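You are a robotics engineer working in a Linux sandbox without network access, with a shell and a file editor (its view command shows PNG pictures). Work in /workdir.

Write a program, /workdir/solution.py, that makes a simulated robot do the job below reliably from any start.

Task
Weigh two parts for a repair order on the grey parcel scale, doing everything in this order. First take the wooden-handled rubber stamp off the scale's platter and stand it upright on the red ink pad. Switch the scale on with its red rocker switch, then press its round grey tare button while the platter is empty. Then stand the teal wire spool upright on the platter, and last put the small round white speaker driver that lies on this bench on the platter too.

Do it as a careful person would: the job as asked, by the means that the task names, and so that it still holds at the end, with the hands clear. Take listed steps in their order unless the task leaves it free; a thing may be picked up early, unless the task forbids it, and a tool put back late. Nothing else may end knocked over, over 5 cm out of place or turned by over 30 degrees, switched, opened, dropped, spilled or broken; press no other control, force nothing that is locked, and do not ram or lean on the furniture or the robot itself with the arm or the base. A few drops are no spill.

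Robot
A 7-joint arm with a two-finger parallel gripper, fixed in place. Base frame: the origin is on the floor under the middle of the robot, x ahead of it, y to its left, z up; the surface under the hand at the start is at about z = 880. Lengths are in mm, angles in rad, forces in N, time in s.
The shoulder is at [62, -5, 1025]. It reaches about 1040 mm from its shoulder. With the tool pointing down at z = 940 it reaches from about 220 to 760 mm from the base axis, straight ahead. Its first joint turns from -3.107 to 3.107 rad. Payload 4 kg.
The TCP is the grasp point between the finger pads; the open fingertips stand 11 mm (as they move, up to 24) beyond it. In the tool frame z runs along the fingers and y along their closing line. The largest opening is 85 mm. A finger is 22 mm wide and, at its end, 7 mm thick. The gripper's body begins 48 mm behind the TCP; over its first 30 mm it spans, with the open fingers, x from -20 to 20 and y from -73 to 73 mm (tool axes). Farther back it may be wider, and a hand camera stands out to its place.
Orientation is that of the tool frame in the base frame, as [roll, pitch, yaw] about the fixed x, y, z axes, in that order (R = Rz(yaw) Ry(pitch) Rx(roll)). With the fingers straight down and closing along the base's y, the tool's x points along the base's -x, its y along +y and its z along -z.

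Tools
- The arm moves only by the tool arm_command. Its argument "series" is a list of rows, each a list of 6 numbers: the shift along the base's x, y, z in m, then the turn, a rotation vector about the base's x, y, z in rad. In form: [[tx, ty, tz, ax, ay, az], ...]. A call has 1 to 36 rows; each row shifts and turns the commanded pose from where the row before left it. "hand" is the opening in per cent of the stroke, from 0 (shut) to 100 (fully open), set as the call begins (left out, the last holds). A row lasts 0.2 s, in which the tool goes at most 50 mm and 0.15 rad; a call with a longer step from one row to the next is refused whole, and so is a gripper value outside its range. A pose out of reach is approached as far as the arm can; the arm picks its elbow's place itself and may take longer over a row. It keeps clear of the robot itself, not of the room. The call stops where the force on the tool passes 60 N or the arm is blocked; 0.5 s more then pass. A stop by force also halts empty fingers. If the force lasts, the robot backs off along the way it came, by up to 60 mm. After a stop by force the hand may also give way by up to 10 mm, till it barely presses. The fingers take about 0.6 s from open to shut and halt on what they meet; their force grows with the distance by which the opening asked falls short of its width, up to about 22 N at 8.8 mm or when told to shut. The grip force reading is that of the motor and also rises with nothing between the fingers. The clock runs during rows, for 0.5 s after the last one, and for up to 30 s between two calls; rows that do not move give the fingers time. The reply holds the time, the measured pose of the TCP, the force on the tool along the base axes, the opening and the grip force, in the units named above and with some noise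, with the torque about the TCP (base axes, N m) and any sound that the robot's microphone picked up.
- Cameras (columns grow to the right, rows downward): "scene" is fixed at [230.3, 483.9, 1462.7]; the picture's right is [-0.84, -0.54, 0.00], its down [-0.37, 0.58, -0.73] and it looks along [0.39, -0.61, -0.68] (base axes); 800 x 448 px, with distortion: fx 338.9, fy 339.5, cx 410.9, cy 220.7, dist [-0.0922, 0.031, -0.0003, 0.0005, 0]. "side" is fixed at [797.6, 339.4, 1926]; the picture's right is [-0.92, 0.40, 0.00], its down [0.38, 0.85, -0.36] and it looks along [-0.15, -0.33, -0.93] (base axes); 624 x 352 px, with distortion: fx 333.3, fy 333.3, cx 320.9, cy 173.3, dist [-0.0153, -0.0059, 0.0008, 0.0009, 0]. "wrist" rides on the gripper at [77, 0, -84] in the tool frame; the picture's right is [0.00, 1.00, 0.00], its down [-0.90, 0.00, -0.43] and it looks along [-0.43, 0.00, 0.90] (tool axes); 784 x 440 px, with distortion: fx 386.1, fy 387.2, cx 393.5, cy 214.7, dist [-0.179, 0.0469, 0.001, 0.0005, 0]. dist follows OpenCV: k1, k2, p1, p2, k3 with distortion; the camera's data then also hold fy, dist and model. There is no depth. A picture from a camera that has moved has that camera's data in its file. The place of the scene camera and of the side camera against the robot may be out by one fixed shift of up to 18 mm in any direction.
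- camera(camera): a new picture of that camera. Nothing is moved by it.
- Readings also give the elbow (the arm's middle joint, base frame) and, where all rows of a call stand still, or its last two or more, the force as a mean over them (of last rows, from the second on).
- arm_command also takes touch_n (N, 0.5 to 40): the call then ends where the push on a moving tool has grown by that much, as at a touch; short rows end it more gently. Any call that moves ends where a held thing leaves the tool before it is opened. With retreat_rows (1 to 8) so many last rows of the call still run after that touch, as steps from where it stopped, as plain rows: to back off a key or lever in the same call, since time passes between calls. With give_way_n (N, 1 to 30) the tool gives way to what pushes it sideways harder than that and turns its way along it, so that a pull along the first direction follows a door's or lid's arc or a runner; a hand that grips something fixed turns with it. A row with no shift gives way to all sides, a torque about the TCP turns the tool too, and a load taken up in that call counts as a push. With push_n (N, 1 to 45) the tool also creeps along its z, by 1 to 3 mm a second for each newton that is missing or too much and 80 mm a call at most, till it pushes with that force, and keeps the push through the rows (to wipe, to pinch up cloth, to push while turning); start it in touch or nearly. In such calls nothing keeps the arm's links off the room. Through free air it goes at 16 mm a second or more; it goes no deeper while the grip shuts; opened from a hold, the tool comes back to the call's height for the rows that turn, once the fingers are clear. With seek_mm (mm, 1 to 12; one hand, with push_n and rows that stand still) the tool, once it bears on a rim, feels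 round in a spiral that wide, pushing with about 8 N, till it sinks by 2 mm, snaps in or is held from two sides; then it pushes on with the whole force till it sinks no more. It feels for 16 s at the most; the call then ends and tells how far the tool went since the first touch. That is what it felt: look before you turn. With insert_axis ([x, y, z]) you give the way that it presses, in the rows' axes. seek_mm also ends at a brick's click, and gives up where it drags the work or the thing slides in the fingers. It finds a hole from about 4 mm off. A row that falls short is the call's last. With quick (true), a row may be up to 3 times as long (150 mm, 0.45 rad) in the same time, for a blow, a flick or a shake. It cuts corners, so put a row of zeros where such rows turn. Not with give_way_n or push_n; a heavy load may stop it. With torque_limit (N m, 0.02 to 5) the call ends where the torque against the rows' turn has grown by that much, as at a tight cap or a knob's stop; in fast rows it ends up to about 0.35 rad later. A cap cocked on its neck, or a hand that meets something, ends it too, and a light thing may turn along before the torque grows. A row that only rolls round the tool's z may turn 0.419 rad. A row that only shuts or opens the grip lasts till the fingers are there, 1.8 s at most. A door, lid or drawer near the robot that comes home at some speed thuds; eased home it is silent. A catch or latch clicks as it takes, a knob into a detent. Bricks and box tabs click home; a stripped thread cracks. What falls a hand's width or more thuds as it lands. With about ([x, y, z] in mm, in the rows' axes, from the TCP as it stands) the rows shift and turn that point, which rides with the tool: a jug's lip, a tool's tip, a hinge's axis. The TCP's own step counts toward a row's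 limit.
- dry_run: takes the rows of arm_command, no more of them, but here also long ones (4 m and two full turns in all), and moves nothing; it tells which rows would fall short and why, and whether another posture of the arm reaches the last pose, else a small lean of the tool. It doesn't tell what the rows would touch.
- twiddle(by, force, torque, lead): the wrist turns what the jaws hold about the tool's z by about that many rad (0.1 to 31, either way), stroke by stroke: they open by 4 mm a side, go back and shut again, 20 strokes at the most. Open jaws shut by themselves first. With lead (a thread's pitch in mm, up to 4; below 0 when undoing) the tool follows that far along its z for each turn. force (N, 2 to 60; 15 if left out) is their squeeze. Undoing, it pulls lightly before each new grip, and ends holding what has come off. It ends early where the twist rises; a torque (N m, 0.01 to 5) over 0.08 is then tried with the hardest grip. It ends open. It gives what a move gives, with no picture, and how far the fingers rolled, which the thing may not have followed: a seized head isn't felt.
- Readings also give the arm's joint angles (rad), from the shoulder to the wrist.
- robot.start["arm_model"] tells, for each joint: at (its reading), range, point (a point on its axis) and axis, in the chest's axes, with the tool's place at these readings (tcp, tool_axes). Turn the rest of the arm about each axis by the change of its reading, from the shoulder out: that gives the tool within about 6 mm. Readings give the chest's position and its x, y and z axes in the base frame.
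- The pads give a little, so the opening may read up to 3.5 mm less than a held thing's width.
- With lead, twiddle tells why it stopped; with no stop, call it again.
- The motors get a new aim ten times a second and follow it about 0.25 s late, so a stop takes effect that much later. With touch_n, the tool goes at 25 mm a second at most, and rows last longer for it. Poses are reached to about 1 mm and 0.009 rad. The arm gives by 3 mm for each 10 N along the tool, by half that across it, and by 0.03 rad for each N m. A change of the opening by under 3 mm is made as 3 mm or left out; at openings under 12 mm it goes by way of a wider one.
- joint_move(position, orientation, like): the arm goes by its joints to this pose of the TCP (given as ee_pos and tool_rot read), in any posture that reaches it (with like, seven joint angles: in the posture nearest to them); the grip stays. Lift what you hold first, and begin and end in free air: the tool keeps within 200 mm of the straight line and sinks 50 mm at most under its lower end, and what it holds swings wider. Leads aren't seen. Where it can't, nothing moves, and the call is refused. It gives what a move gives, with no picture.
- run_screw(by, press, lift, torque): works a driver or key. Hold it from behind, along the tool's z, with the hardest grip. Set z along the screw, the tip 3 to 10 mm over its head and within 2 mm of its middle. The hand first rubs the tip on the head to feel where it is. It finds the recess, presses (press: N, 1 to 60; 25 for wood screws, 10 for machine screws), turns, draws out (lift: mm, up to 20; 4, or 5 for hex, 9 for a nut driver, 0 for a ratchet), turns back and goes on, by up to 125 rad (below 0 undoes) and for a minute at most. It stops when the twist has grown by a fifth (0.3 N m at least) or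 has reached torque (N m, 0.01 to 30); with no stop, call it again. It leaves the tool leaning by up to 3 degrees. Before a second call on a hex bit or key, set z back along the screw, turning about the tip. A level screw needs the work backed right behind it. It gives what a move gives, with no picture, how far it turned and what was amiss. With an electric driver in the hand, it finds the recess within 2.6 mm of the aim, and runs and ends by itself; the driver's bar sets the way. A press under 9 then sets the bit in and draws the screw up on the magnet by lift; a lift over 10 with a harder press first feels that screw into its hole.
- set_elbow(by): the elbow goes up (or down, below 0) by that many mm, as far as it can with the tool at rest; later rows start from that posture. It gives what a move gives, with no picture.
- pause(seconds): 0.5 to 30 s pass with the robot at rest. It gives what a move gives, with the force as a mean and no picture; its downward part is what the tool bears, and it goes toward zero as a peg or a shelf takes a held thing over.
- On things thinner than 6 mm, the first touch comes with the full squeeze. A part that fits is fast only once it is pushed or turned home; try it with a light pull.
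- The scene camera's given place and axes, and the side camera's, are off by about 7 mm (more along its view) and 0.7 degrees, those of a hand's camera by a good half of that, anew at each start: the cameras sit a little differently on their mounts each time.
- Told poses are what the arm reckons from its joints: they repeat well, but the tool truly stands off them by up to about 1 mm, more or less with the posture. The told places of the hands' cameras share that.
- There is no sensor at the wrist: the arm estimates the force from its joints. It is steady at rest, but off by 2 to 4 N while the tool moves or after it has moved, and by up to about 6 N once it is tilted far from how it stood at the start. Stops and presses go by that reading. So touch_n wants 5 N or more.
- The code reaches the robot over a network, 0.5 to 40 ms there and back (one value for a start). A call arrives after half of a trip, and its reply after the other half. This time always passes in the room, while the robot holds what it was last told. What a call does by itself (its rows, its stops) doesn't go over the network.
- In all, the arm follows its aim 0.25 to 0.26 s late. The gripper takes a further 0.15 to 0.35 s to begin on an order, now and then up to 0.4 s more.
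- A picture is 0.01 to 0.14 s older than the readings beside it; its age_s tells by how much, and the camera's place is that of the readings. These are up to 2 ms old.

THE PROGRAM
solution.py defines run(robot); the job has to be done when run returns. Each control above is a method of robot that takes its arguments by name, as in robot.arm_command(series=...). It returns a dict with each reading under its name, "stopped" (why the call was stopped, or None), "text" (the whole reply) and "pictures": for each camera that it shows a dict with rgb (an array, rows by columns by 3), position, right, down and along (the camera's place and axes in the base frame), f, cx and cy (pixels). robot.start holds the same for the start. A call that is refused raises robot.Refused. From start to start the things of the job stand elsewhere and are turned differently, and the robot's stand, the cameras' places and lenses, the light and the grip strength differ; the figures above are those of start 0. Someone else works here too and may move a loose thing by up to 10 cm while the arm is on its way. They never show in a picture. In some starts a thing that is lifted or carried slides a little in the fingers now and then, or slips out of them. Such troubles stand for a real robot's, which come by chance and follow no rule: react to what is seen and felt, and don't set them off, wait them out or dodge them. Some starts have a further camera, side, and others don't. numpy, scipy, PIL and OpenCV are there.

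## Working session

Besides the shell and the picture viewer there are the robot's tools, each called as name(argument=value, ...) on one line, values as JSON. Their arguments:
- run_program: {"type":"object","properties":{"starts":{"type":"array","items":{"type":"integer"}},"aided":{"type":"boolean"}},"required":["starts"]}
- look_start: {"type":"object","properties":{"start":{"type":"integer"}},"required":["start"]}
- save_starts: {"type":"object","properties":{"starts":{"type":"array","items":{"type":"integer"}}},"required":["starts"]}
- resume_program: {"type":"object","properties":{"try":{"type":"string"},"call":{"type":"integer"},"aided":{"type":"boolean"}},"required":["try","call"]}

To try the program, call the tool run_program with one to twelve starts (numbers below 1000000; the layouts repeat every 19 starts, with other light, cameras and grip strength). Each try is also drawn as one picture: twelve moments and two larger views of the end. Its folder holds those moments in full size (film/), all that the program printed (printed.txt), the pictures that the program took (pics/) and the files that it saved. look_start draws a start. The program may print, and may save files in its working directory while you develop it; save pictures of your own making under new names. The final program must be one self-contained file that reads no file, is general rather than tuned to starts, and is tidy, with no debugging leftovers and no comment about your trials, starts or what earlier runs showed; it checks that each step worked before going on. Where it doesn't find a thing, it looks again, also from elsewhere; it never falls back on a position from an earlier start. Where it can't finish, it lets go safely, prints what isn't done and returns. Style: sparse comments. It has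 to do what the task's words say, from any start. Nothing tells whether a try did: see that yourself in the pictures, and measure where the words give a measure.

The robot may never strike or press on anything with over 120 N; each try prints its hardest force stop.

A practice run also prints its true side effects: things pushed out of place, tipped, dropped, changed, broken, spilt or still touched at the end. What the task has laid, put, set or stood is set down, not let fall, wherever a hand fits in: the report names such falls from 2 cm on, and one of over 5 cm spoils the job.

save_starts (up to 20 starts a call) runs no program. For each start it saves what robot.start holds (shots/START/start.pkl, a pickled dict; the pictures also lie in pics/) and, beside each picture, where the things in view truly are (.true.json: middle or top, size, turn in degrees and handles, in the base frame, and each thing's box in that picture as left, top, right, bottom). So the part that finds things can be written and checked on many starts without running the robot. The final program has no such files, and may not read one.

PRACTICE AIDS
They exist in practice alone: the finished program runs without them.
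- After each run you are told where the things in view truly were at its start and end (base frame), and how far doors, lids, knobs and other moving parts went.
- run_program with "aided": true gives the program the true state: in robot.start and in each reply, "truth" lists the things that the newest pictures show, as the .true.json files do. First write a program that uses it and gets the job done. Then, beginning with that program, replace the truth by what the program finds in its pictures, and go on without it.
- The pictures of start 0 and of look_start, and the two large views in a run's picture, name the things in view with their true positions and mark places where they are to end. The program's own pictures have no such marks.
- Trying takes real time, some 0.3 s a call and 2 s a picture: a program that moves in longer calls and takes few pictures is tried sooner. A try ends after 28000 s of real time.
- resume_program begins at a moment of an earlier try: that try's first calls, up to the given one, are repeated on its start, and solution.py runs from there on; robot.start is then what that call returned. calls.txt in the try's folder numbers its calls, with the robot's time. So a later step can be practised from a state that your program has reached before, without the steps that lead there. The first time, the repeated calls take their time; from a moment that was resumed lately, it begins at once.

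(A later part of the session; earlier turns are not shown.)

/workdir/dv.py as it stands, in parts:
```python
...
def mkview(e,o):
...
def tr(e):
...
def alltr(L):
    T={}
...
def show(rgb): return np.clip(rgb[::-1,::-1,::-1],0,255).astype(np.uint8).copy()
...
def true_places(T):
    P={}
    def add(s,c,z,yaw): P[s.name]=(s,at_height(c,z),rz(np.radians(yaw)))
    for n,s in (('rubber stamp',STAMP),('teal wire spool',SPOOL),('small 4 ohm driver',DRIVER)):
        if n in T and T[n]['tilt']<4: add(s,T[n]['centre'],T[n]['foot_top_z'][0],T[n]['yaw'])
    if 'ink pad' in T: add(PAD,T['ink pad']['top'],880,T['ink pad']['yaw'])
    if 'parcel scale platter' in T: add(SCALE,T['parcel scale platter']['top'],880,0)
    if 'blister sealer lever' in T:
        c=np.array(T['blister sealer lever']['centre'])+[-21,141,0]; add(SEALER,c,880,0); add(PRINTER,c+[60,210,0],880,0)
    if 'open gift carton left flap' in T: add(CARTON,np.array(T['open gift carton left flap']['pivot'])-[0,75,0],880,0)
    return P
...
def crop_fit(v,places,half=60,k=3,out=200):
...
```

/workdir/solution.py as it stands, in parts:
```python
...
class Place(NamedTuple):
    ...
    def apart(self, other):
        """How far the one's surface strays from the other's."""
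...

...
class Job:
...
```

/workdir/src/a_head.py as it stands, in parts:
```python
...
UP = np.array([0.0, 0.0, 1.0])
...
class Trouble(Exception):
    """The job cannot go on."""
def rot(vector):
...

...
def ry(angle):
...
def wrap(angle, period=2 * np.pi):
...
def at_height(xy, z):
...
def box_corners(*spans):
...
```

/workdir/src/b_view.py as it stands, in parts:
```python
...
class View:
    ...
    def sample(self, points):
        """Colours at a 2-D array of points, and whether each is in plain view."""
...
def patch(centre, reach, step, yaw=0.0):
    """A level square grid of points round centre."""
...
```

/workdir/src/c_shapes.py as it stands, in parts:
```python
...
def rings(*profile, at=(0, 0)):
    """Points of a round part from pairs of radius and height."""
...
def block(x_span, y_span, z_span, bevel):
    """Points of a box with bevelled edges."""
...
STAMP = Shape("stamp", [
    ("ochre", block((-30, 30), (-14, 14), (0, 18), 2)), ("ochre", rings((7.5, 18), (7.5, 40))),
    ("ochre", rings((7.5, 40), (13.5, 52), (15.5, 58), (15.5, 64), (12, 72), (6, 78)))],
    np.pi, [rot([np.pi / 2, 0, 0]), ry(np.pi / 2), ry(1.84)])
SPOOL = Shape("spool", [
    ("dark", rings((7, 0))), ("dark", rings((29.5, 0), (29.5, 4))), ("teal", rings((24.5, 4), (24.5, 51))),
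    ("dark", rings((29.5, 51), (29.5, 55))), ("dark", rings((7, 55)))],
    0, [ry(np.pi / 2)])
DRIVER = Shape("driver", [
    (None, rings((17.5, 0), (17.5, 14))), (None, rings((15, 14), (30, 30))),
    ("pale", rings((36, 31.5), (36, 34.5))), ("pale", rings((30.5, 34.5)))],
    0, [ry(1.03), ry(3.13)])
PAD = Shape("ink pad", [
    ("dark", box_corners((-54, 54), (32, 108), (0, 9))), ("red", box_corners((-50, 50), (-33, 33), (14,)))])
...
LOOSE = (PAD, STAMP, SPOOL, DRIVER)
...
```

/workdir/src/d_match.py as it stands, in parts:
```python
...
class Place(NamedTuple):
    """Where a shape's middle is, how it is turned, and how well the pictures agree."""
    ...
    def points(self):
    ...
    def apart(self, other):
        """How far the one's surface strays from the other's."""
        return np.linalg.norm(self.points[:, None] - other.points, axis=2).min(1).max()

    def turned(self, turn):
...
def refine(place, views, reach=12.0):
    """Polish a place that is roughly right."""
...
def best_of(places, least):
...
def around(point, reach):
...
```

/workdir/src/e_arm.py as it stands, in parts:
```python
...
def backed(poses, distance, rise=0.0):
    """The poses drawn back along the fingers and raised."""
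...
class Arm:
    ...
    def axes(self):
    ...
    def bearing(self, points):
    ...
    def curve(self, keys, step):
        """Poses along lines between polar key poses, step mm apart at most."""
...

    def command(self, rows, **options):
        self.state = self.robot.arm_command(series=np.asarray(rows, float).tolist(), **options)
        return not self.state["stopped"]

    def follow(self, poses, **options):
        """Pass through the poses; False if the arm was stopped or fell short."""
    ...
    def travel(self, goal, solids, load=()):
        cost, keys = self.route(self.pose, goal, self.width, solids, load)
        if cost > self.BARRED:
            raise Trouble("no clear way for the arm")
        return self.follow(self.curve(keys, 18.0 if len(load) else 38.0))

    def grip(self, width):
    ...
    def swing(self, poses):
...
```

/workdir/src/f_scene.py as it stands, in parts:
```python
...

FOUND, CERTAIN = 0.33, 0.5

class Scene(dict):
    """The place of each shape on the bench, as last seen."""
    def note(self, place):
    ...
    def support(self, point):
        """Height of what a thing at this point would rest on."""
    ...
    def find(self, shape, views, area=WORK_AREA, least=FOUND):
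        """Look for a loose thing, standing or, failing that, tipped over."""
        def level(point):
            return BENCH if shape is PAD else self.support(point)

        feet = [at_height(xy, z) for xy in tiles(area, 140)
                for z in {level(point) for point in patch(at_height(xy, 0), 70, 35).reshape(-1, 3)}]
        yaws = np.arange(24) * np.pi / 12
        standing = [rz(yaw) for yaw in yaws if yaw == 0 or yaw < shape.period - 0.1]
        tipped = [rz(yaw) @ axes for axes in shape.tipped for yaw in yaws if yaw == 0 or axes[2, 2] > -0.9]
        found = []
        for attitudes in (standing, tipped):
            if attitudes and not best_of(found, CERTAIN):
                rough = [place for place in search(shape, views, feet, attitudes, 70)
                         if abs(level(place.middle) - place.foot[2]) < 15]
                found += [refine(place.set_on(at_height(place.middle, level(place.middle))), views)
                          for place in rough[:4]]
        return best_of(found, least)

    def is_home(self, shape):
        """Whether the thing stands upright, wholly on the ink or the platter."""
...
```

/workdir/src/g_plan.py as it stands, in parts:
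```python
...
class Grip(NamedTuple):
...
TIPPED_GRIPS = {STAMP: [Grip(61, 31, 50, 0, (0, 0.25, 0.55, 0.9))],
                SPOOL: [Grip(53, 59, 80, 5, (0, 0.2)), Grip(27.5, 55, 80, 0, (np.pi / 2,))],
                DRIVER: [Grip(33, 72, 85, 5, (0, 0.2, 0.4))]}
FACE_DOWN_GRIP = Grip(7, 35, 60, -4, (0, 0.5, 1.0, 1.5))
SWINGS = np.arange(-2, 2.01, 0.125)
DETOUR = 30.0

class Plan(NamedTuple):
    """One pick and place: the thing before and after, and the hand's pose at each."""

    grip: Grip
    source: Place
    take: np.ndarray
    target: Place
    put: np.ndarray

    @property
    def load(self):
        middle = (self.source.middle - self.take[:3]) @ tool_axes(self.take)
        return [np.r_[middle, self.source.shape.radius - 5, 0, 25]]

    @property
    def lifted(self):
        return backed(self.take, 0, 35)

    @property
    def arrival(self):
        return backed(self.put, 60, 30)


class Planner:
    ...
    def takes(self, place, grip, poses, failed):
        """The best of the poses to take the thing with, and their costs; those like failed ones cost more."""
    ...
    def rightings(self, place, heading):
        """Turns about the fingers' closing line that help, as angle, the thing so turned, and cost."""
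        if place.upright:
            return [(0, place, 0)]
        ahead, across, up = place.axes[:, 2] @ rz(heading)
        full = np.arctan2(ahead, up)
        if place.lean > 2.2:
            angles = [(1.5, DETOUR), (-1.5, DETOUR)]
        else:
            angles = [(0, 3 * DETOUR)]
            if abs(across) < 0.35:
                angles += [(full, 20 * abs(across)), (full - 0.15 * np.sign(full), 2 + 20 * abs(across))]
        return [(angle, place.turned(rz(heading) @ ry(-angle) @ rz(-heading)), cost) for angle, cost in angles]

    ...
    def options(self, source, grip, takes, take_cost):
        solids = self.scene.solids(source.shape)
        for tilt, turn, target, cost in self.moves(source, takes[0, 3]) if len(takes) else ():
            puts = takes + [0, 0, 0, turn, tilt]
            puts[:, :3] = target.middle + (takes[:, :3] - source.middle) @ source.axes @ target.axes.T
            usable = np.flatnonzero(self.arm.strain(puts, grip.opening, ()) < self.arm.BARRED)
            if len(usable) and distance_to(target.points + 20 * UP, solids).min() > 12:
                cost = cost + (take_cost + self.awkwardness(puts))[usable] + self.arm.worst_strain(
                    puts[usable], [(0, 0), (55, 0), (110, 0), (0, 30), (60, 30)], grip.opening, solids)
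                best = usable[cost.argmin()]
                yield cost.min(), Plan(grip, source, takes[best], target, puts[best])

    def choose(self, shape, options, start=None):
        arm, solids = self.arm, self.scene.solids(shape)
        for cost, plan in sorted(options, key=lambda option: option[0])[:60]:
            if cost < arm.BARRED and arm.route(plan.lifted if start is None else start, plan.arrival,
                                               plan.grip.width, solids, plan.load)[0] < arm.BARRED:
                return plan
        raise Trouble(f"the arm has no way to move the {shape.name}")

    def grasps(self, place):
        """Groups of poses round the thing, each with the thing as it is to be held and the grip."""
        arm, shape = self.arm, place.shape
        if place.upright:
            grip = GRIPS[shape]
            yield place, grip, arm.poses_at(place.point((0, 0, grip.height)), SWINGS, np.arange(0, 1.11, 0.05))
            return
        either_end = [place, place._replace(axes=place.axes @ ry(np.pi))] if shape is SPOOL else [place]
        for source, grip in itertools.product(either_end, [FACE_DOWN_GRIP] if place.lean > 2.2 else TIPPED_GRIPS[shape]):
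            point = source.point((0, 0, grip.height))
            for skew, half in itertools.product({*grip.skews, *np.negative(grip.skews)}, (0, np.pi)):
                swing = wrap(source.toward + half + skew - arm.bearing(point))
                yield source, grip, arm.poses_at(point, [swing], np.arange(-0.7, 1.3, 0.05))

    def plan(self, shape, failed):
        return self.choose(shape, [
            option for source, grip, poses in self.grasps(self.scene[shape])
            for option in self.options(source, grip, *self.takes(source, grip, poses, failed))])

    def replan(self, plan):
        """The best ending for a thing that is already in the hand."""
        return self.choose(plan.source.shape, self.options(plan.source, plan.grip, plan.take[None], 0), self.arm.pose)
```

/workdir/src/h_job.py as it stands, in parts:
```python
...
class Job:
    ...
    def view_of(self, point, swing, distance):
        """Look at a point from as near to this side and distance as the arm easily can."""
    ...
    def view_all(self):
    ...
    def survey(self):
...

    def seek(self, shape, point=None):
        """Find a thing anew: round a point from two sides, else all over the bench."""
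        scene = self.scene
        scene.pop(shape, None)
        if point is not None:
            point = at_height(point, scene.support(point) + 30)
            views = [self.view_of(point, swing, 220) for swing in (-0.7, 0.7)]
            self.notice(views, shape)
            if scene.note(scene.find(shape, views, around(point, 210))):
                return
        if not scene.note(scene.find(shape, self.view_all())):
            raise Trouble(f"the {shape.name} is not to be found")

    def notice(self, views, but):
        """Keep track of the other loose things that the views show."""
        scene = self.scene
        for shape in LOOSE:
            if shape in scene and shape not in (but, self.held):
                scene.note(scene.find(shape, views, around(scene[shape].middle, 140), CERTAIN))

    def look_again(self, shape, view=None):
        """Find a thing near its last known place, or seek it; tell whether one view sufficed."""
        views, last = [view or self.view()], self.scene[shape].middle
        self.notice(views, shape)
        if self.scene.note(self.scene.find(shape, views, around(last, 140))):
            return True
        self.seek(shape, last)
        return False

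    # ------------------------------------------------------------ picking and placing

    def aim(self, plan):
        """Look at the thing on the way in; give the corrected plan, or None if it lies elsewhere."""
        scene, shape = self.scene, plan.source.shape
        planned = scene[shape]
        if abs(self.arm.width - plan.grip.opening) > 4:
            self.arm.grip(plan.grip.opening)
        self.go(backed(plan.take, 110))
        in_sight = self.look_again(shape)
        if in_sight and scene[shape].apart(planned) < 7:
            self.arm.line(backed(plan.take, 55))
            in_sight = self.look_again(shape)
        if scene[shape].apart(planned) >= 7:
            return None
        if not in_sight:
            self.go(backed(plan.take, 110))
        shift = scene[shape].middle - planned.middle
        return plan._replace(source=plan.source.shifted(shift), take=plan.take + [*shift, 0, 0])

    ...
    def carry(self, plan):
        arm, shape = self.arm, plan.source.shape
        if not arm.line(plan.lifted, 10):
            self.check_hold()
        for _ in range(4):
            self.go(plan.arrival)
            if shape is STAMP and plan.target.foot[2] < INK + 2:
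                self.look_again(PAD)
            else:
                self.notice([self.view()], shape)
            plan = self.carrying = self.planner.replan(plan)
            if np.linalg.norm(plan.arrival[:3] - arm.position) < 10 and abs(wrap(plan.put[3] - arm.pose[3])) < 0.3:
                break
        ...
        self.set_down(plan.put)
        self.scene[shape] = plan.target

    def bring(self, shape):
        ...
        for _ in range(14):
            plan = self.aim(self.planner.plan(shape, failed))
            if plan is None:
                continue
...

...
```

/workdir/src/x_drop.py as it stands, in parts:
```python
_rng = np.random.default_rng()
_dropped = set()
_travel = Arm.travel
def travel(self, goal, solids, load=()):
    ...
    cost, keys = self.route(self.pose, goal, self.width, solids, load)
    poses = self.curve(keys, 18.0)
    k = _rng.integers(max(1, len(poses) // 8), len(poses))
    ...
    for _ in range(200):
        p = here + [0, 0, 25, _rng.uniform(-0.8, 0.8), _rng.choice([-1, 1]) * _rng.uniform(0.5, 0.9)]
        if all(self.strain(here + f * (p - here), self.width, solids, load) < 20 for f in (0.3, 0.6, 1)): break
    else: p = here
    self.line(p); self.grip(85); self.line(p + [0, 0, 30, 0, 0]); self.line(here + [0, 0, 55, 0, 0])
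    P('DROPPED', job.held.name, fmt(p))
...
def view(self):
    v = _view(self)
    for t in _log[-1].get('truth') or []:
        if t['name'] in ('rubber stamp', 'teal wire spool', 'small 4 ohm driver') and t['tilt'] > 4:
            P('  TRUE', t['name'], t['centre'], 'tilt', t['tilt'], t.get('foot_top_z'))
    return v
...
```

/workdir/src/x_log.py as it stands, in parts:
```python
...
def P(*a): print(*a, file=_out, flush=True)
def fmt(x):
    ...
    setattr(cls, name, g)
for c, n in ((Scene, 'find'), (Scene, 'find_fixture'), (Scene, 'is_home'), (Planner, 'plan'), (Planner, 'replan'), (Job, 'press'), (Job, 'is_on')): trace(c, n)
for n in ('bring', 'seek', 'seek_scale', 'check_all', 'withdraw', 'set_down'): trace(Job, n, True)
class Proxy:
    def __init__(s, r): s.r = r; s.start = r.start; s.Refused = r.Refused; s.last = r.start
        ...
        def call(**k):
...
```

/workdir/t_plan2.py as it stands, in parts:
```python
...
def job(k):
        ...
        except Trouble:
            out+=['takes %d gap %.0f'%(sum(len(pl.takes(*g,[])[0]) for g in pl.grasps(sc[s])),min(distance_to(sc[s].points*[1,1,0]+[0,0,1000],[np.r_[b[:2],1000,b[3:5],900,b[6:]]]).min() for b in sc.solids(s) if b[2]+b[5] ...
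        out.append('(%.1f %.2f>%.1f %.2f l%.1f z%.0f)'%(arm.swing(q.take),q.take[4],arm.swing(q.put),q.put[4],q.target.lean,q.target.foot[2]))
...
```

```bash
cd /workdir && python - <<'E'
def sub(p,*pairs):
    s=open(p).read()
    for a,b in pairs:
        assert a in s,(p,a)
        s=s.replace(a,b)
    open(p,'w').write(s)
sub('src/c_shapes.py',('''    ("ochre", block((-30, 30), (-14, 14), (0, 18), 2)), ("ochre", rings((7.5, 18), (7.5, 40))),
    ("ochre", rings((7.5, 40), (13.5, 52), (15.5, 58), (15.5, 64), (12, 72), (6, 78)))],
    np.pi, [rot([np.pi / 2, 0, 0]), ry(np.pi / 2), ry(1.84)])''','''    ("red", box_corners((-27, 27), (-12, 12), (0, 2))), ("ochre", block((-30, 30), (-14, 14), (2, 18), 2)),
    ("ochre", rings((7.5, 18), (7.5, 40))),
    ("ochre", rings((7.5, 40), (13.5, 52), (15.5, 58), (15.5, 64), (12, 72), (6, 78)))],
    np.pi, [rot([np.pi / 2, 0, 0]), ry(np.pi / 2), ry(1.88)])'''))
sub('src/d_match.py',('''        """How far the one's surface strays from the other's."""
        return np.linalg.norm(self.points[:, None] - other.points, axis=2).min(1).max()
''','''        """How far the one strays from the other."""
        gap = np.linalg.norm(self.points[:, None] - other.points, axis=2).min(1).max()
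        return max(gap, 20 * np.linalg.norm(self.axes[:, 2] - other.axes[:, 2]))
'''))
sub('src/f_scene.py',('''        return best_of(found, least)

''','''        return self.right_way_up(best_of(found, least), views)

    def track(self, shape, views, least=FOUND):
        """Find a thing near its last place, which wins a close call."""
        last = self[shape]
        stayed = refine(last, views) if last.score else last
        found = self.find(shape, views, around(last.middle, 140), max(least, stayed.score + 0.05))
        return self.note(found or self.right_way_up(best_of([stayed], least), views))

    def right_way_up(self, place, views):
        """The spool's top is the end with the hole; with neither end in sight it lies as it did."""
        if not place or place.shape is not SPOOL:
            return place
        ends = (place, place._replace(axes=place.axes @ ry(np.pi)))
        votes = [0.1 * end.axes[:, 2] @ self.get(SPOOL, place).axes[:, 2] for end in ends]
        for view, (index, end) in itertools.product(views, enumerate(ends)):
            face = end.point(patch(55 * UP, 18, 1.0))
            ray = view.position - face[18, 18]
            rgb, seen = view.sample(face)
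            if seen.all() and np.linalg.norm(ray) < min(350, ray @ end.axes[:, 2] / 0.35):
                votes[index] += 2 if np.percentile(rgb[9:-9, 9:-9], 25) < 0.6 * np.median(rgb) else -1
        return ends[np.argmax(votes)]

'''))
sub('src/g_plan.py',('''                SPOOL: [Grip(53, 59, 80, 5, (0, 0.2)), Grip(27.5, 55, 80, 0, (np.pi / 2,))],
''','''                SPOOL: [Grip(53, 59, 80, 5, (0, 0.2)), Grip(2, 59, 80, 5), Grip(27.5, 55, 80, 0, (np.pi / 2,))],
'''),('''FACE_DOWN_GRIP = Grip(7, 35, 60, -4, (0, 0.5, 1.0, 1.5))
''','''UPENDED_GRIPS = {SPOOL: [Grip(2, 59, 85, 8, (0, 0.5, 1.0, 1.5))], DRIVER: [Grip(7, 35, 60, -4, (0, 0.5, 1.0, 1.5))]}
'''),('''        either_end = [place, place._replace(axes=place.axes @ ry(np.pi))] if shape is SPOOL else [place]
        for source, grip in itertools.product(either_end, [FACE_DOWN_GRIP] if place.lean > 2.2 else TIPPED_GRIPS[shape]):
            point = source.point((0, 0, grip.height))
''','''        for grip in (UPENDED_GRIPS if place.lean > 2.2 else TIPPED_GRIPS)[shape]:
            point = place.point((0, 0, grip.height))
'''),('''wrap(source.toward + half + skew - arm.bearing(point))
                yield source, grip,''','''wrap(place.toward + half + skew - arm.bearing(point))
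                yield grip,'''),('yield place, grip, arm','yield grip, arm'),
('each with the thing as it is to be held and the grip.','each with its grip.'),
('''        return self.choose(shape, [
            option for source, grip, poses in self.grasps(self.scene[shape])
            for option in self.options(source, grip, *self.takes(source, grip, poses, failed))])
''','''        place = self.scene[shape]
        return self.choose(shape, [option for grip, poses in self.grasps(place)
                                   for option in self.options(place, grip, *self.takes(place, grip, poses, failed))])
'''),('[(1.5, DETOUR), (-1.5, DETOUR)]','[(np.pi / 2, DETOUR), (-np.pi / 2, DETOUR)]'),
('backed(self.put, 60, 30)','backed(self.put, 20, 25)'),('(0, 30), (60, 30)]','(0, 30), (20, 25)]'),
('raise Trouble(f"the arm has no way','raise NoWay(f"the arm has no way'),
('''class Plan(NamedTuple):''','''class NoWay(Trouble):
    """No grasp and route were found."""


class Plan(NamedTuple):'''))
sub('src/e_arm.py',('''        return self.follow(self.curve(keys, 18.0 if len(load) else 38.0))
''','''        return self.follow(self.lowered(self.curve(keys, 18.0), solids, load) if len(load) else self.curve(keys, 38.0))
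'''),('''    def command(self, rows''','''    def lowered(self, poses, solids, load):
        """The same way as low as is easy, so that a load that slips has not far to fall."""
        down, index = np.array([0, 0, -5.0, 0, 0]), np.arange(len(poses))
        strain = self.strain(poses[:, None] + np.arange(40)[:, None] * down, self.width, solids, load)
        free = np.cumprod(strain[:, 1:] < strain[:, :1] + 0.02, axis=1).sum(1)
        free[[0, -1]] = 0
        return poses + (free + 2.5 * abs(index - index[:, None])).min(1)[:, None] * down

    def command(self, rows'''))
s=open('src/h_job.py').read()
a=s.index('    def seek(self, shape'); b=s.index("    # ------------------------------------------------------------ picking")
s=s[:a]+'''    def seek(self, shape, point=None):
        """Find a thing anew: round a point from two sides and, short of a clear match, all over the bench."""
        scene, views = self.scene, []
        scene.pop(shape, None)
        if point is not None:
            point = at_height(point, scene.support(point) + 30)
            views = [self.view_of(point, swing, 220) for swing in (-0.7, 0.7)]
            self.notice(views, shape)
            if scene.note(scene.find(shape, views, around(point, 210), CLEAR)):
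                return
        if not scene.note(scene.find(shape, views + self.view_all())):
            raise Trouble(f"the {shape.name} is not to be found")

    def notice(self, views, but):
        """Keep track of the other loose things that the views show."""
        for shape in LOOSE:
            if shape in self.scene and shape not in (but, self.held):
                self.scene.track(shape, views, CERTAIN)

    def look_again(self, shape, view):
        """Find a thing near its last known place, or seek it; tell whether the view sufficed."""
        self.notice([view], shape)
        if self.scene.track(shape, [view]):
            return True
        self.seek(shape, self.scene[shape].middle)
        return False

'''+s[b:]
open('src/h_job.py','w').write(s)
sub('src/h_job.py',('in_sight = self.look_again(shape)','in_sight = self.look_again(shape, self.view())'),
('self.look_again(PAD)','self.look_again(PAD, self.view())'),
('self.scene[shape] = plan.target\n','self.scene[shape] = plan.target._replace(score=0.0)\n'),
('''            plan = self.aim(self.planner.plan(shape, failed))
''','''            plan = self.aim(self.plan(shape, failed))
'''),
('''            self.look_again(shape)
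''','''            self.look_again(shape, self.view_of(self.scene[shape].middle, arm.swing(arm.pose), 130))
'''),
('''    def aim(self, plan):''','''    def plan(self, shape, failed):
        try:
            return self.planner.plan(shape, failed)
        except NoWay:
            self.seek(shape, self.scene[shape].middle)
            return self.planner.plan(shape, failed)

    def aim(self, plan):'''))
sub('src/f_scene.py',('FOUND, CERTAIN = 0.33, 0.5','FOUND, CLEAR, CERTAIN = 0.33, 0.42, 0.5  # scores of a match'))
sub('src/x_log.py',("(Scene, 'find'), ","(Scene, 'find'), (Scene, 'note'), "))
sub('t_plan2.py',("pl.takes(*g,[])","pl.takes(sc[s],*g,[])"))
E
cat > t_tip.py <<'E'
from dv import *
# usage: run shape idx... : find near truth, show overlay
def scene_from(L):
    sc=Scene()
    for s,p,Rm in true_places(alltr(L[:12])).values(): sc[s]=Place(s,p+Rm@s.middle,Rm)
    return sc
N={'stamp':(STAMP,'rubber stamp'),'spool':(SPOOL,'teal wire spool'),'driver':(DRIVER,'small 4 ohm driver')}
rows=[]
for arg in sys.argv[1:]:
    run,name,idx=arg.split(':'); L,o,V=survey(run); sc=scene_from(L); s,n=N[name]; ims=[]
    for group in idx.split(','):
        I=[int(i) for i in group.split('+')]; vs=[mkview(L[i],o) for i in I]; t=tr(L[I[0]]).get(n) or tr(L[I[-1]])[n]
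        p=sc.find(s,vs,around(np.array(t['centre']),140),0.1)
        print(run,name,group,t['centre'],t['tilt'],'->',p and (p.middle,round(np.degrees(p.lean)),round(p.score,2)))
        if p: ims+=[crop_fit(v,[p],65,out=260) for v in vs]
    rows+=ims
rows+=[rows[0]*0]*(-len(rows)%6)
cv2.imwrite('v/a.png',np.vstack([np.hstack(rows[i:i+6]) for i in range(0,len(rows),6)]))
E
python t_tip.py 010_start2:stamp:14+15 010_start4:stamp:14+15,16,17,19 010_start1:spool:25+26,27,30
```

```text
010_start2 stamp 14+15 [545.0, 15.0, 902.0] 108 -> (array([545.02,  14.61, 902.37]), 108, np.float64(0.43))
010_start4 stamp 14+15 [740.0, -29.0, 946.0] 89 -> (array([740.25, -28.36, 945.5 ]), 90, np.float64(0.53))
010_start4 stamp 16 [740.0, -29.0, 946.0] 89 -> (array([740.49, -29.24, 945.5 ]), 90, np.float64(0.55))
010_start4 stamp 17 [740.0, -29.0, 946.0] 89 -> (array([740.42, -29.66, 945.5 ]), 90, np.float64(0.59))
010_start4 stamp 19 [496.0, 263.0, 933.0] 0 -> (array([499.05, 265.74, 933.  ]), 0, np.float64(0.44))
010_start1 spool 25+26 [507.0, 186.0, 910.0] 90 -> (array([508.14, 186.88, 909.5 ]), 90, np.float64(0.56))
010_start1 spool 27 [507.0, 186.0, 910.0] 90 -> (array([506.71, 187.84, 909.5 ]), 90, np.float64(0.59))
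010_start1 spool 30 [665.0, -83.0, 957.0] 180 -> (array([664.56, -82.1 , 957.5 ]), 180, np.float64(0.34))
```

View /workdir/v/a.png

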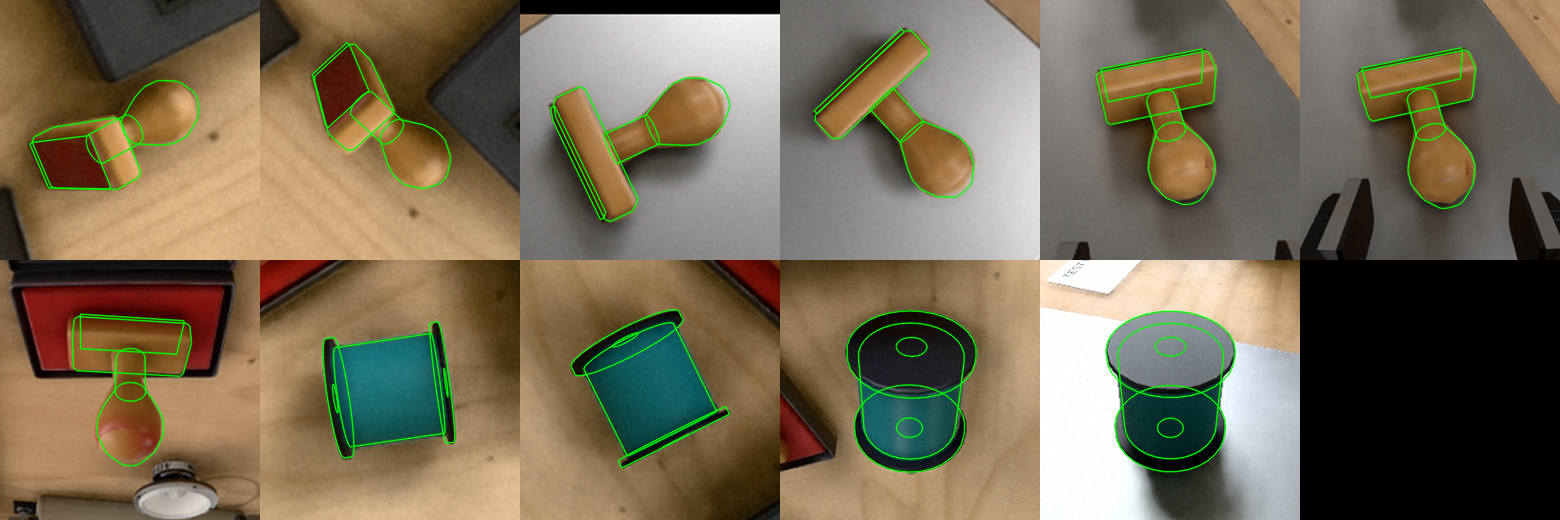

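```bash
cd /workdir && python - <<'E'
s=open('src/x_log.py').read()
s=s.replace("(Scene, 'find'), (Scene, 'note'), ","")
s=s.replace("class Proxy:","""_track, _seek = Scene.track, Job.seek
def track(self, shape, views, least=FOUND):
    old = self[shape]; r = _track(self, shape, views, least)
    if least == FOUND or (r and self[shape].apart(old) > 6): P('< track' if least == FOUND else '< NOTICE', fmt(self[shape]) if r else shape.name + ' NONE')
    return r
def seek(self, shape, point=None):
    _seek(self, shape, point); P('< seek', fmt(self.scene[shape]))
Scene.track, Job.seek = track, seek
class Proxy:""")
s=s.replace("for n in ('bring', 'seek',","for n in ('bring', 'view_all',")
open('src/x_log.py','w').write(s)
s=open('src/x_drop.py').read()
s=s.replace("poses = self.curve(keys, 18.0)","poses = self.lowered(self.curve(keys, 18.0), solids, load)").replace("[0, 0, 25, _rng.uniform(-0.8, 0.8), _rng.choice([-1, 1]) * _rng.uniform(0.5, 0.9)]","[0, 0, _rng.uniform(20, 60), _rng.uniform(-0.8, 0.8), _rng.choice([-1, 1]) * _rng.uniform(0.8, 1.4)]").replace("p + [0, 0, 30, 0, 0]","p + [0, 0, 20, 0, 0]").replace("here + [0, 0, 55, 0, 0]","here + [0, 0, 70, 0, 0]")
s=s.replace("""    for t in _log[-1].get('truth') or []:
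        if t['name'] in ('rubber stamp', 'teal wire spool', 'small 4 ohm driver') and t['tilt'] > 4:
            P('  TRUE', t['name'], t['centre'], 'tilt', t['tilt'], t.get('foot_top_z'))""","""    for t in _log[-1].get('truth') or []:
        if t['name'] in ('rubber stamp', 'teal wire spool', 'small 4 ohm driver') and _seen.get(t['name']) != (t['centre'], t['tilt']):
            _seen[t['name']] = (t['centre'], t['tilt']); P('  TRUE', len(_log) - 1, t['name'], t['centre'], 'tilt', t['tilt'])""").replace("_dropped = set()","_dropped = set(); _seen = {}")
open('src/x_drop.py','w').write(s)
E
cat src/[a-w]_*.py src/x_log.py src/x_drop.py > solution.py; cat > show.sh <<'E'
#!/bin/bash
grep -v "^    *[0-9]\|PIC\|replan\|set_down\|find_fixture\|press\|is_on" runs/$1/out.txt | awk '/> bring/{f=1} f' | sed -E 's/lean 0.00 to [-0-9.]* //g; s/ s [0-9.]* take/ take/; s/ s [0-9.]* put/ put/; s/PLAN [a-z]*@.* take/take/; s/([0-9]{2,})\.[0-9]+/\1/g; s/, / /g' | uniq | cut -c1-${2:-230}
E
```

```text
(no output)
```

run_program(starts=[5,6,7,8], aided=true)

```text
start 5: the program ran to its end; ended at 881 s after 392 calls; force stops 0; side effects: driver small tipped; stamp tipped; driver small was dropped, not set down; small 4 ohm driver was let fall 18 cm into its place; picture: runs/011_start5/film.png
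truly, at the start (base frame, mm): rubber stamp middle [780.0, -258.0, 969.0], turned 70.0 degrees; ink pad top [681.0, 56.0, 894.0], turned 122.0 degrees; parcel scale power switch middle [513.0, -338.0, 926.0], turned to -7.0 degrees (shut -7.0, open 7.0); parcel scale tare button middle [520.0, -268.0, 928.0], slid to -0.0 (shut 0.0, open 4.0); teal wire spool middle [533.0, 355.0, 907.0], turned 65.0 degrees; parcel scale platter top [685.0, -238.0, 930.0], turned -90.0 degrees; small 4 ohm driver middle [633.0, 420.0, 897.0], turned -75.0 degrees; open gift carton left flap middle [620.0, -404.0, 1022.0], turned to 125.0 degrees (shut 0.0, open 150.0)
truly, at the end (base frame, mm): rubber stamp middle [730.0, 109.0, 901.0], turned 114.0 degrees; ink pad top [678.0, 59.0, 894.0], turned 121.0 degrees; parcel scale power switch middle [513.0, -338.0, 926.0], turned to 7.0 degrees (shut -7.0, open 7.0); parcel scale tare button middle [520.0, -268.0, 928.0], slid to -0.0 (shut 0.0, open 4.0); teal wire spool middle [664.0, -291.0, 957.0], turned 93.0 degrees; parcel scale platter top [685.0, -238.0, 930.0], turned -90.0 degrees; small 4 ohm driver middle [596.0, 28.0, 905.0], turned 122.0 degrees; blister sealer lever middle [821.0, 224.0, 1196.0], turned to -0.0 degrees (shut 0.0, open 75.0); ink pad middle [647.0, 40.0, 888.0], turned 121.0 degrees; blister sealer ram middle [830.0, 280.0, 1028.0], slid to -0.0 (shut 0.0, open 52.0)
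truly, parts that move: parcel scale power switch turns from -7 (shut) to 7 (open) degrees: -7 at the start, -7 to 7 on the way, 7 at the end; parcel scale tare button slides from 0 (shut) to 4 (open) mm: -0 at the start, -0 to 3.4 on the way, -0 at the end; open gift carton left flap turns from 0 (shut) to 150 (open) degrees: 125 at the start, 125 to 125 on the way, 125 at the end; blister sealer lever turns from 0 (shut) to 75 (open) degrees: -0 at the start, -0 to -0 on the way, -0 at the end; blister sealer ram slides from 0 (shut) to 52 (open) mm: -0 at the start, -0 to -0 on the way, -0 at the end; open gift carton right flap turns from 0 (shut) to 150 (open) degrees: 125 at the start, 125 to 125 on the way, 125 at the end; open shipping carton left flap turns from 0 (shut) to 150 (open) degrees: 125.1 at the start, 125.1 to 125.1 on the way, 125.1 at the end; first row first extras drawer slides from 0 (shut) to 120 (open) mm: 0 at the start, 0 to 0 on the way, 0 at the end
Stopped because the driver is not to be found. Not done: put the driver on the platter; check the result.

start 6: the program ran to its end; ended at 167 s after 67 calls; force stops 0; side effects: stamp tipped; picture: runs/011_start6/film.png
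truly, at the start (base frame, mm): rubber stamp middle [701.0, -183.0, 969.0], turned 157.0 degrees; ink pad top [425.0, 150.0, 894.0], turned -68.0 degrees; parcel scale power switch middle [536.0, -220.0, 926.0], turned to -7.0 degrees (shut -7.0, open 7.0); parcel scale tare button middle [543.0, -150.0, 928.0], slid to -0.0 (shut 0.0, open 4.0); teal wire spool middle [411.0, 299.0, 907.0], turned 85.0 degrees; parcel scale platter top [708.0, -120.0, 930.0], turned -90.0 degrees; small 4 ohm driver middle [612.0, 247.0, 897.0], turned -13.0 degrees; ink pad middle [459.0, 163.0, 888.0], turned -68.0 degrees; blister sealer lever middle [771.0, 224.0, 1196.0], turned to -0.0 degrees (shut 0.0, open 75.0); spike blister pack middle [450.0, 520.0, 888.0], turned -96.0 degrees; blister sealer ram middle [780.0, 280.0, 1028.0], slid to -0.0 (shut 0.0, open 52.0); blister sealer power switch middle [750.0, 365.0, 926.0], turned to -7.0 degrees (shut -7.0, open 7.0)
truly, at the end (base frame, mm): rubber stamp middle [437.0, 176.0, 916.0], turned -77.0 degrees; ink pad top [425.0, 150.0, 894.0], turned -68.0 degrees; parcel scale power switch middle [536.0, -220.0, 926.0], turned to -7.0 degrees (shut -7.0, open 7.0); parcel scale tare button middle [543.0, -150.0, 928.0], slid to -0.0 (shut 0.0, open 4.0); teal wire spool middle [411.0, 299.0, 907.0], turned 85.0 degrees; parcel scale platter top [708.0, -120.0, 930.0], turned -90.0 degrees; small 4 ohm driver middle [612.0, 247.0, 897.0], turned -13.0 degrees; blister sealer lever middle [771.0, 224.0, 1196.0], turned to -0.0 degrees (shut 0.0, open 75.0); ink pad middle [459.0, 163.0, 888.0], turned -68.0 degrees; blister sealer ram middle [780.0, 280.0, 1028.0], slid to -0.0 (shut 0.0, open 52.0)
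truly, parts that move: parcel scale power switch turns from -7 (shut) to 7 (open) degrees: -7 at the start, -7 to -7 on the way, -7 at the end; parcel scale tare button slides from 0 (shut) to 4 (open) mm: -0 at the start, -0 to -0 on the way, -0 at the end; blister sealer lever turns from 0 (shut) to 75 (open) degrees: -0 at the start, -0 to -0 on the way, -0 at the end; blister sealer ram slides from 0 (shut) to 52 (open) mm: -0 at the start, -0 to -0 on the way, -0 at the end; blister sealer power switch turns from -7 (shut) to 7 (open) degrees: -7 at the start, -7 to -7 on the way, -7 at the end; open gift carton left flap turns from 0 (shut) to 150 (open) degrees: 125 at the start, 125 to 125 on the way, 125 at the end; open gift carton right flap turns from 0 (shut) to 150 (open) degrees: 125 at the start, 125 to 125 on the way, 125 at the end; first row first extras drawer slides from 0 (shut) to 120 (open) mm: 0 at the start, 0 to 0 on the way, 0 at the end
Stopped because no clear way for the arm. Not done: stand the stamp on the ink pad; switch the scale on; tare the scale; stand the spool on the platter; put the driver on the platter; check the result.

start 7: the program ran to its end; ended at 190 s after 83 calls; force stops 0; side effects: stamp tipped; stamp was dropped, not set down; rubber stamp was let fall 9 cm into its place; picture: runs/011_start7/film.png
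truly, at the start (base frame, mm): rubber stamp middle [641.0, -172.0, 969.0], turned -108.0 degrees; ink pad top [442.0, 244.0, 894.0], turned 20.0 degrees; parcel scale power switch middle [513.0, -270.0, 926.0], turned to -7.0 degrees (shut -7.0, open 7.0); parcel scale tare button middle [520.0, -200.0, 928.0], slid to -0.0 (shut 0.0, open 4.0); teal wire spool middle [634.0, 360.0, 907.0], turned -121.0 degrees; parcel scale platter top [685.0, -170.0, 930.0], turned -90.0 degrees; small 4 ohm driver middle [661.0, 172.0, 897.0], turned -169.0 degrees; open gift carton left flap middle [620.0, -354.0, 1022.0], turned to 125.0 degrees (shut 0.0, open 150.0); parcel scale middle [650.0, -170.0, 905.0], turned -90.0 degrees
truly, at the end (base frame, mm): rubber stamp middle [628.0, 163.0, 923.0], turned 26.0 degrees; ink pad top [442.0, 244.0, 894.0], turned 20.0 degrees; parcel scale power switch middle [513.0, -270.0, 926.0], turned to -7.0 degrees (shut -7.0, open 7.0); parcel scale tare button middle [520.0, -200.0, 928.0], slid to -0.0 (shut 0.0, open 4.0); teal wire spool middle [634.0, 360.0, 907.0], turned -121.0 degrees; parcel scale platter top [685.0, -170.0, 930.0], turned -90.0 degrees; small 4 ohm driver middle [661.0, 172.0, 897.0], turned -169.0 degrees; blister sealer lever middle [821.0, 274.0, 1196.0], turned to -0.0 degrees (shut 0.0, open 75.0); ink pad middle [430.0, 278.0, 888.0], turned 20.0 degrees
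truly, parts that move: parcel scale power switch turns from -7 (shut) to 7 (open) degrees: -7 at the start, -7 to -7 on the way, -7 at the end; parcel scale tare button slides from 0 (shut) to 4 (open) mm: -0 at the start, -0 to -0 on the way, -0 at the end; open gift carton left flap turns from 0 (shut) to 150 (open) degrees: 125 at the start, 125 to 125 on the way, 125 at the end; blister sealer lever turns from 0 (shut) to 75 (open) degrees: -0 at the start, -0 to -0 on the way, -0 at the end; blister sealer ram slides from 0 (shut) to 52 (open) mm: -0 at the start, -0 to -0 on the way, -0 at the end; open gift carton right flap turns from 0 (shut) to 150 (open) degrees: 125 at the start, 125 to 125 on the way, 125 at the end; blister sealer power switch turns from -7 (shut) to 7 (open) degrees: -7 at the start, -7 to -7 on the way, -7 at the end; open shipping carton left flap turns from 0 (shut) to 150 (open) degrees: 125.1 at the start, 125.1 to 125.1 on the way, 125.1 at the end
Stopped because the stamp is not to be found. Not done: stand the stamp on the ink pad; switch the scale on; tare the scale; stand the spool on the platter; put the driver on the platter; check the result.

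start 8: the program ran to its end; ended at 427 s after 205 calls; force stops 0; side effects: driver small tipped; driver small was dropped, not set down; small 4 ohm driver was let fall 11 cm into its place; picture: runs/011_start8/film.png
truly, at the start (base frame, mm): rubber stamp middle [524.0, -55.0, 969.0], turned -128.0 degrees; ink pad top [427.0, 262.0, 894.0], turned 4.0 degrees; parcel scale power switch middle [399.0, -170.0, 926.0], turned to -7.0 degrees (shut -7.0, open 7.0); parcel scale tare button middle [406.0, -100.0, 928.0], slid to -0.0 (shut 0.0, open 4.0); teal wire spool middle [493.0, 432.0, 907.0], turned -157.0 degrees; parcel scale platter top [571.0, -70.0, 930.0], turned -90.0 degrees; small 4 ohm driver middle [564.0, 204.0, 897.0], turned -61.0 degrees; parcel scale middle [536.0, -70.0, 905.0], turned -90.0 degrees; open gift carton left flap middle [570.0, -354.0, 1022.0], turned to 125.0 degrees (shut 0.0, open 150.0); ink pad middle [425.0, 298.0, 888.0], turned 4.0 degrees
truly, at the end (base frame, mm): rubber stamp middle [428.0, 267.0, 933.0], turned -176.0 degrees; ink pad top [427.0, 262.0, 894.0], turned 4.0 degrees; parcel scale power switch middle [399.0, -170.0, 926.0], turned to 7.0 degrees (shut -7.0, open 7.0); parcel scale tare button middle [406.0, -100.0, 928.0], slid to -0.0 (shut 0.0, open 4.0); teal wire spool middle [553.0, -119.0, 957.0], turned -98.0 degrees; parcel scale platter top [571.0, -70.0, 930.0], turned -90.0 degrees; small 4 ohm driver middle [508.0, 171.0, 897.0], turned -131.0 degrees; blister sealer lever middle [771.0, 274.0, 1196.0], turned to -0.0 degrees (shut 0.0, open 75.0); ink pad middle [425.0, 298.0, 888.0], turned 4.0 degrees; parcel scale middle [536.0, -70.0, 905.0], turned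 -90.0 degrees; blister sealer ram middle [780.0, 330.0, 1028.0], slid to -0.0 (shut 0.0, open 52.0)
truly, parts that move: parcel scale power switch turns from -7 (shut) to 7 (open) degrees: -7 at the start, -7 to 7 on the way, 7 at the end; parcel scale tare button slides from 0 (shut) to 4 (open) mm: -0 at the start, -0 to 3.4 on the way, -0 at the end; open gift carton left flap turns from 0 (shut) to 150 (open) degrees: 125 at the start, 125 to 125 on the way, 125 at the end; blister sealer lever turns from 0 (shut) to 75 (open) degrees: -0 at the start, -0 to -0 on the way, -0 at the end; blister sealer ram slides from 0 (shut) to 52 (open) mm: -0 at the start, -0 to -0 on the way, -0 at the end; open gift carton right flap turns from 0 (shut) to 150 (open) degrees: 125 at the start, 125 to 125 on the way, 125 at the end; blister sealer power switch turns from -7 (shut) to 7 (open) degrees: -7 at the start, -7 to -7 on the way, -7 at the end; cards drawer slides from 0 (shut) to 384 (open) mm: 0 at the start, 0 to 0 on the way, 0 at the end
Stopped because the driver is not to be found. Not done: put the driver on the platter; check the result.
```

```bash
cd /workdir && for r in 6 7; do echo == $r; ./show.sh 011_start$r 200; done; echo == 8;  ./show.sh 011_start8 200 | awk '/bring driver/{f=1} f'
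```

```text
== 6
> bring stamp
< plan stamp [0] = take [703 -181 991 0.35 0.25] -> stamp@[426 150 933] yaw 1.97 put [426 150 955 -0.4 0.25] (0.6s)
< track stamp@[703 -182 969] yaw 2.74 s 0.57
DROPPED stamp [461 41 1045 -0.75 -0.58]
  TRUE 14 rubber stamp [436 177 916] tilt 108
< seek stamp@[437 178 916] lean 1.88 to 1.83 yaw -1.31 s 0.46
< plan stamp [0] = take [431 198 922 -1.31 0.75] -> stamp@[425 150 933] yaw -0.97 put [418 160 951 -4.12 -1.13] (2.9s)
< track stamp@[436 178 916] lean 1.88 to 1.81 yaw -1.33 s 0.50
< track stamp@[436 177 916] lean 1.88 to 1.81 yaw -1.33 s 0.48
  TRUE 18 rubber stamp [417 164 965] tilt 2
< track ink pad NONE
> withdraw
== 7
> bring stamp
< plan stamp [0] = take [640 -171 991 -1.04 0.25] -> stamp@[442 244 933] yaw -2.79 put [442 244 955 1.21 0.25] (0.6s)
< track stamp@[640 -170 969] yaw 1.25 s 0.66
< track stamp@[640 -171 969] yaw 1.25 s 0.69
DROPPED stamp [548 129 1023 1.05 1.19]
  TRUE 14 rubber stamp [628 163 923] tilt 65
> view_all
< seek stamp@[693 -661 910] lean 1.57 to 1.65 yaw 1.65 s 0.33
> view_all
> withdraw
== 8
> bring driver
< plan driver [0] = take [566 208 908 0.27 0.25] -> driver@[553 -13 947] yaw -0.79 put [554 -13 958 5.76 0.25] (0.6s)
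< track driver@[565 206 897] yaw 0.00 s 0.65
< track driver@[564 205 897] yaw 0.00 s 0.66
DROPPED driver [571 130 1018 -0.72 1.34]
  TRUE 46 small 4 ohm driver [508 171 897] tilt 180
> view_all
> withdraw
```

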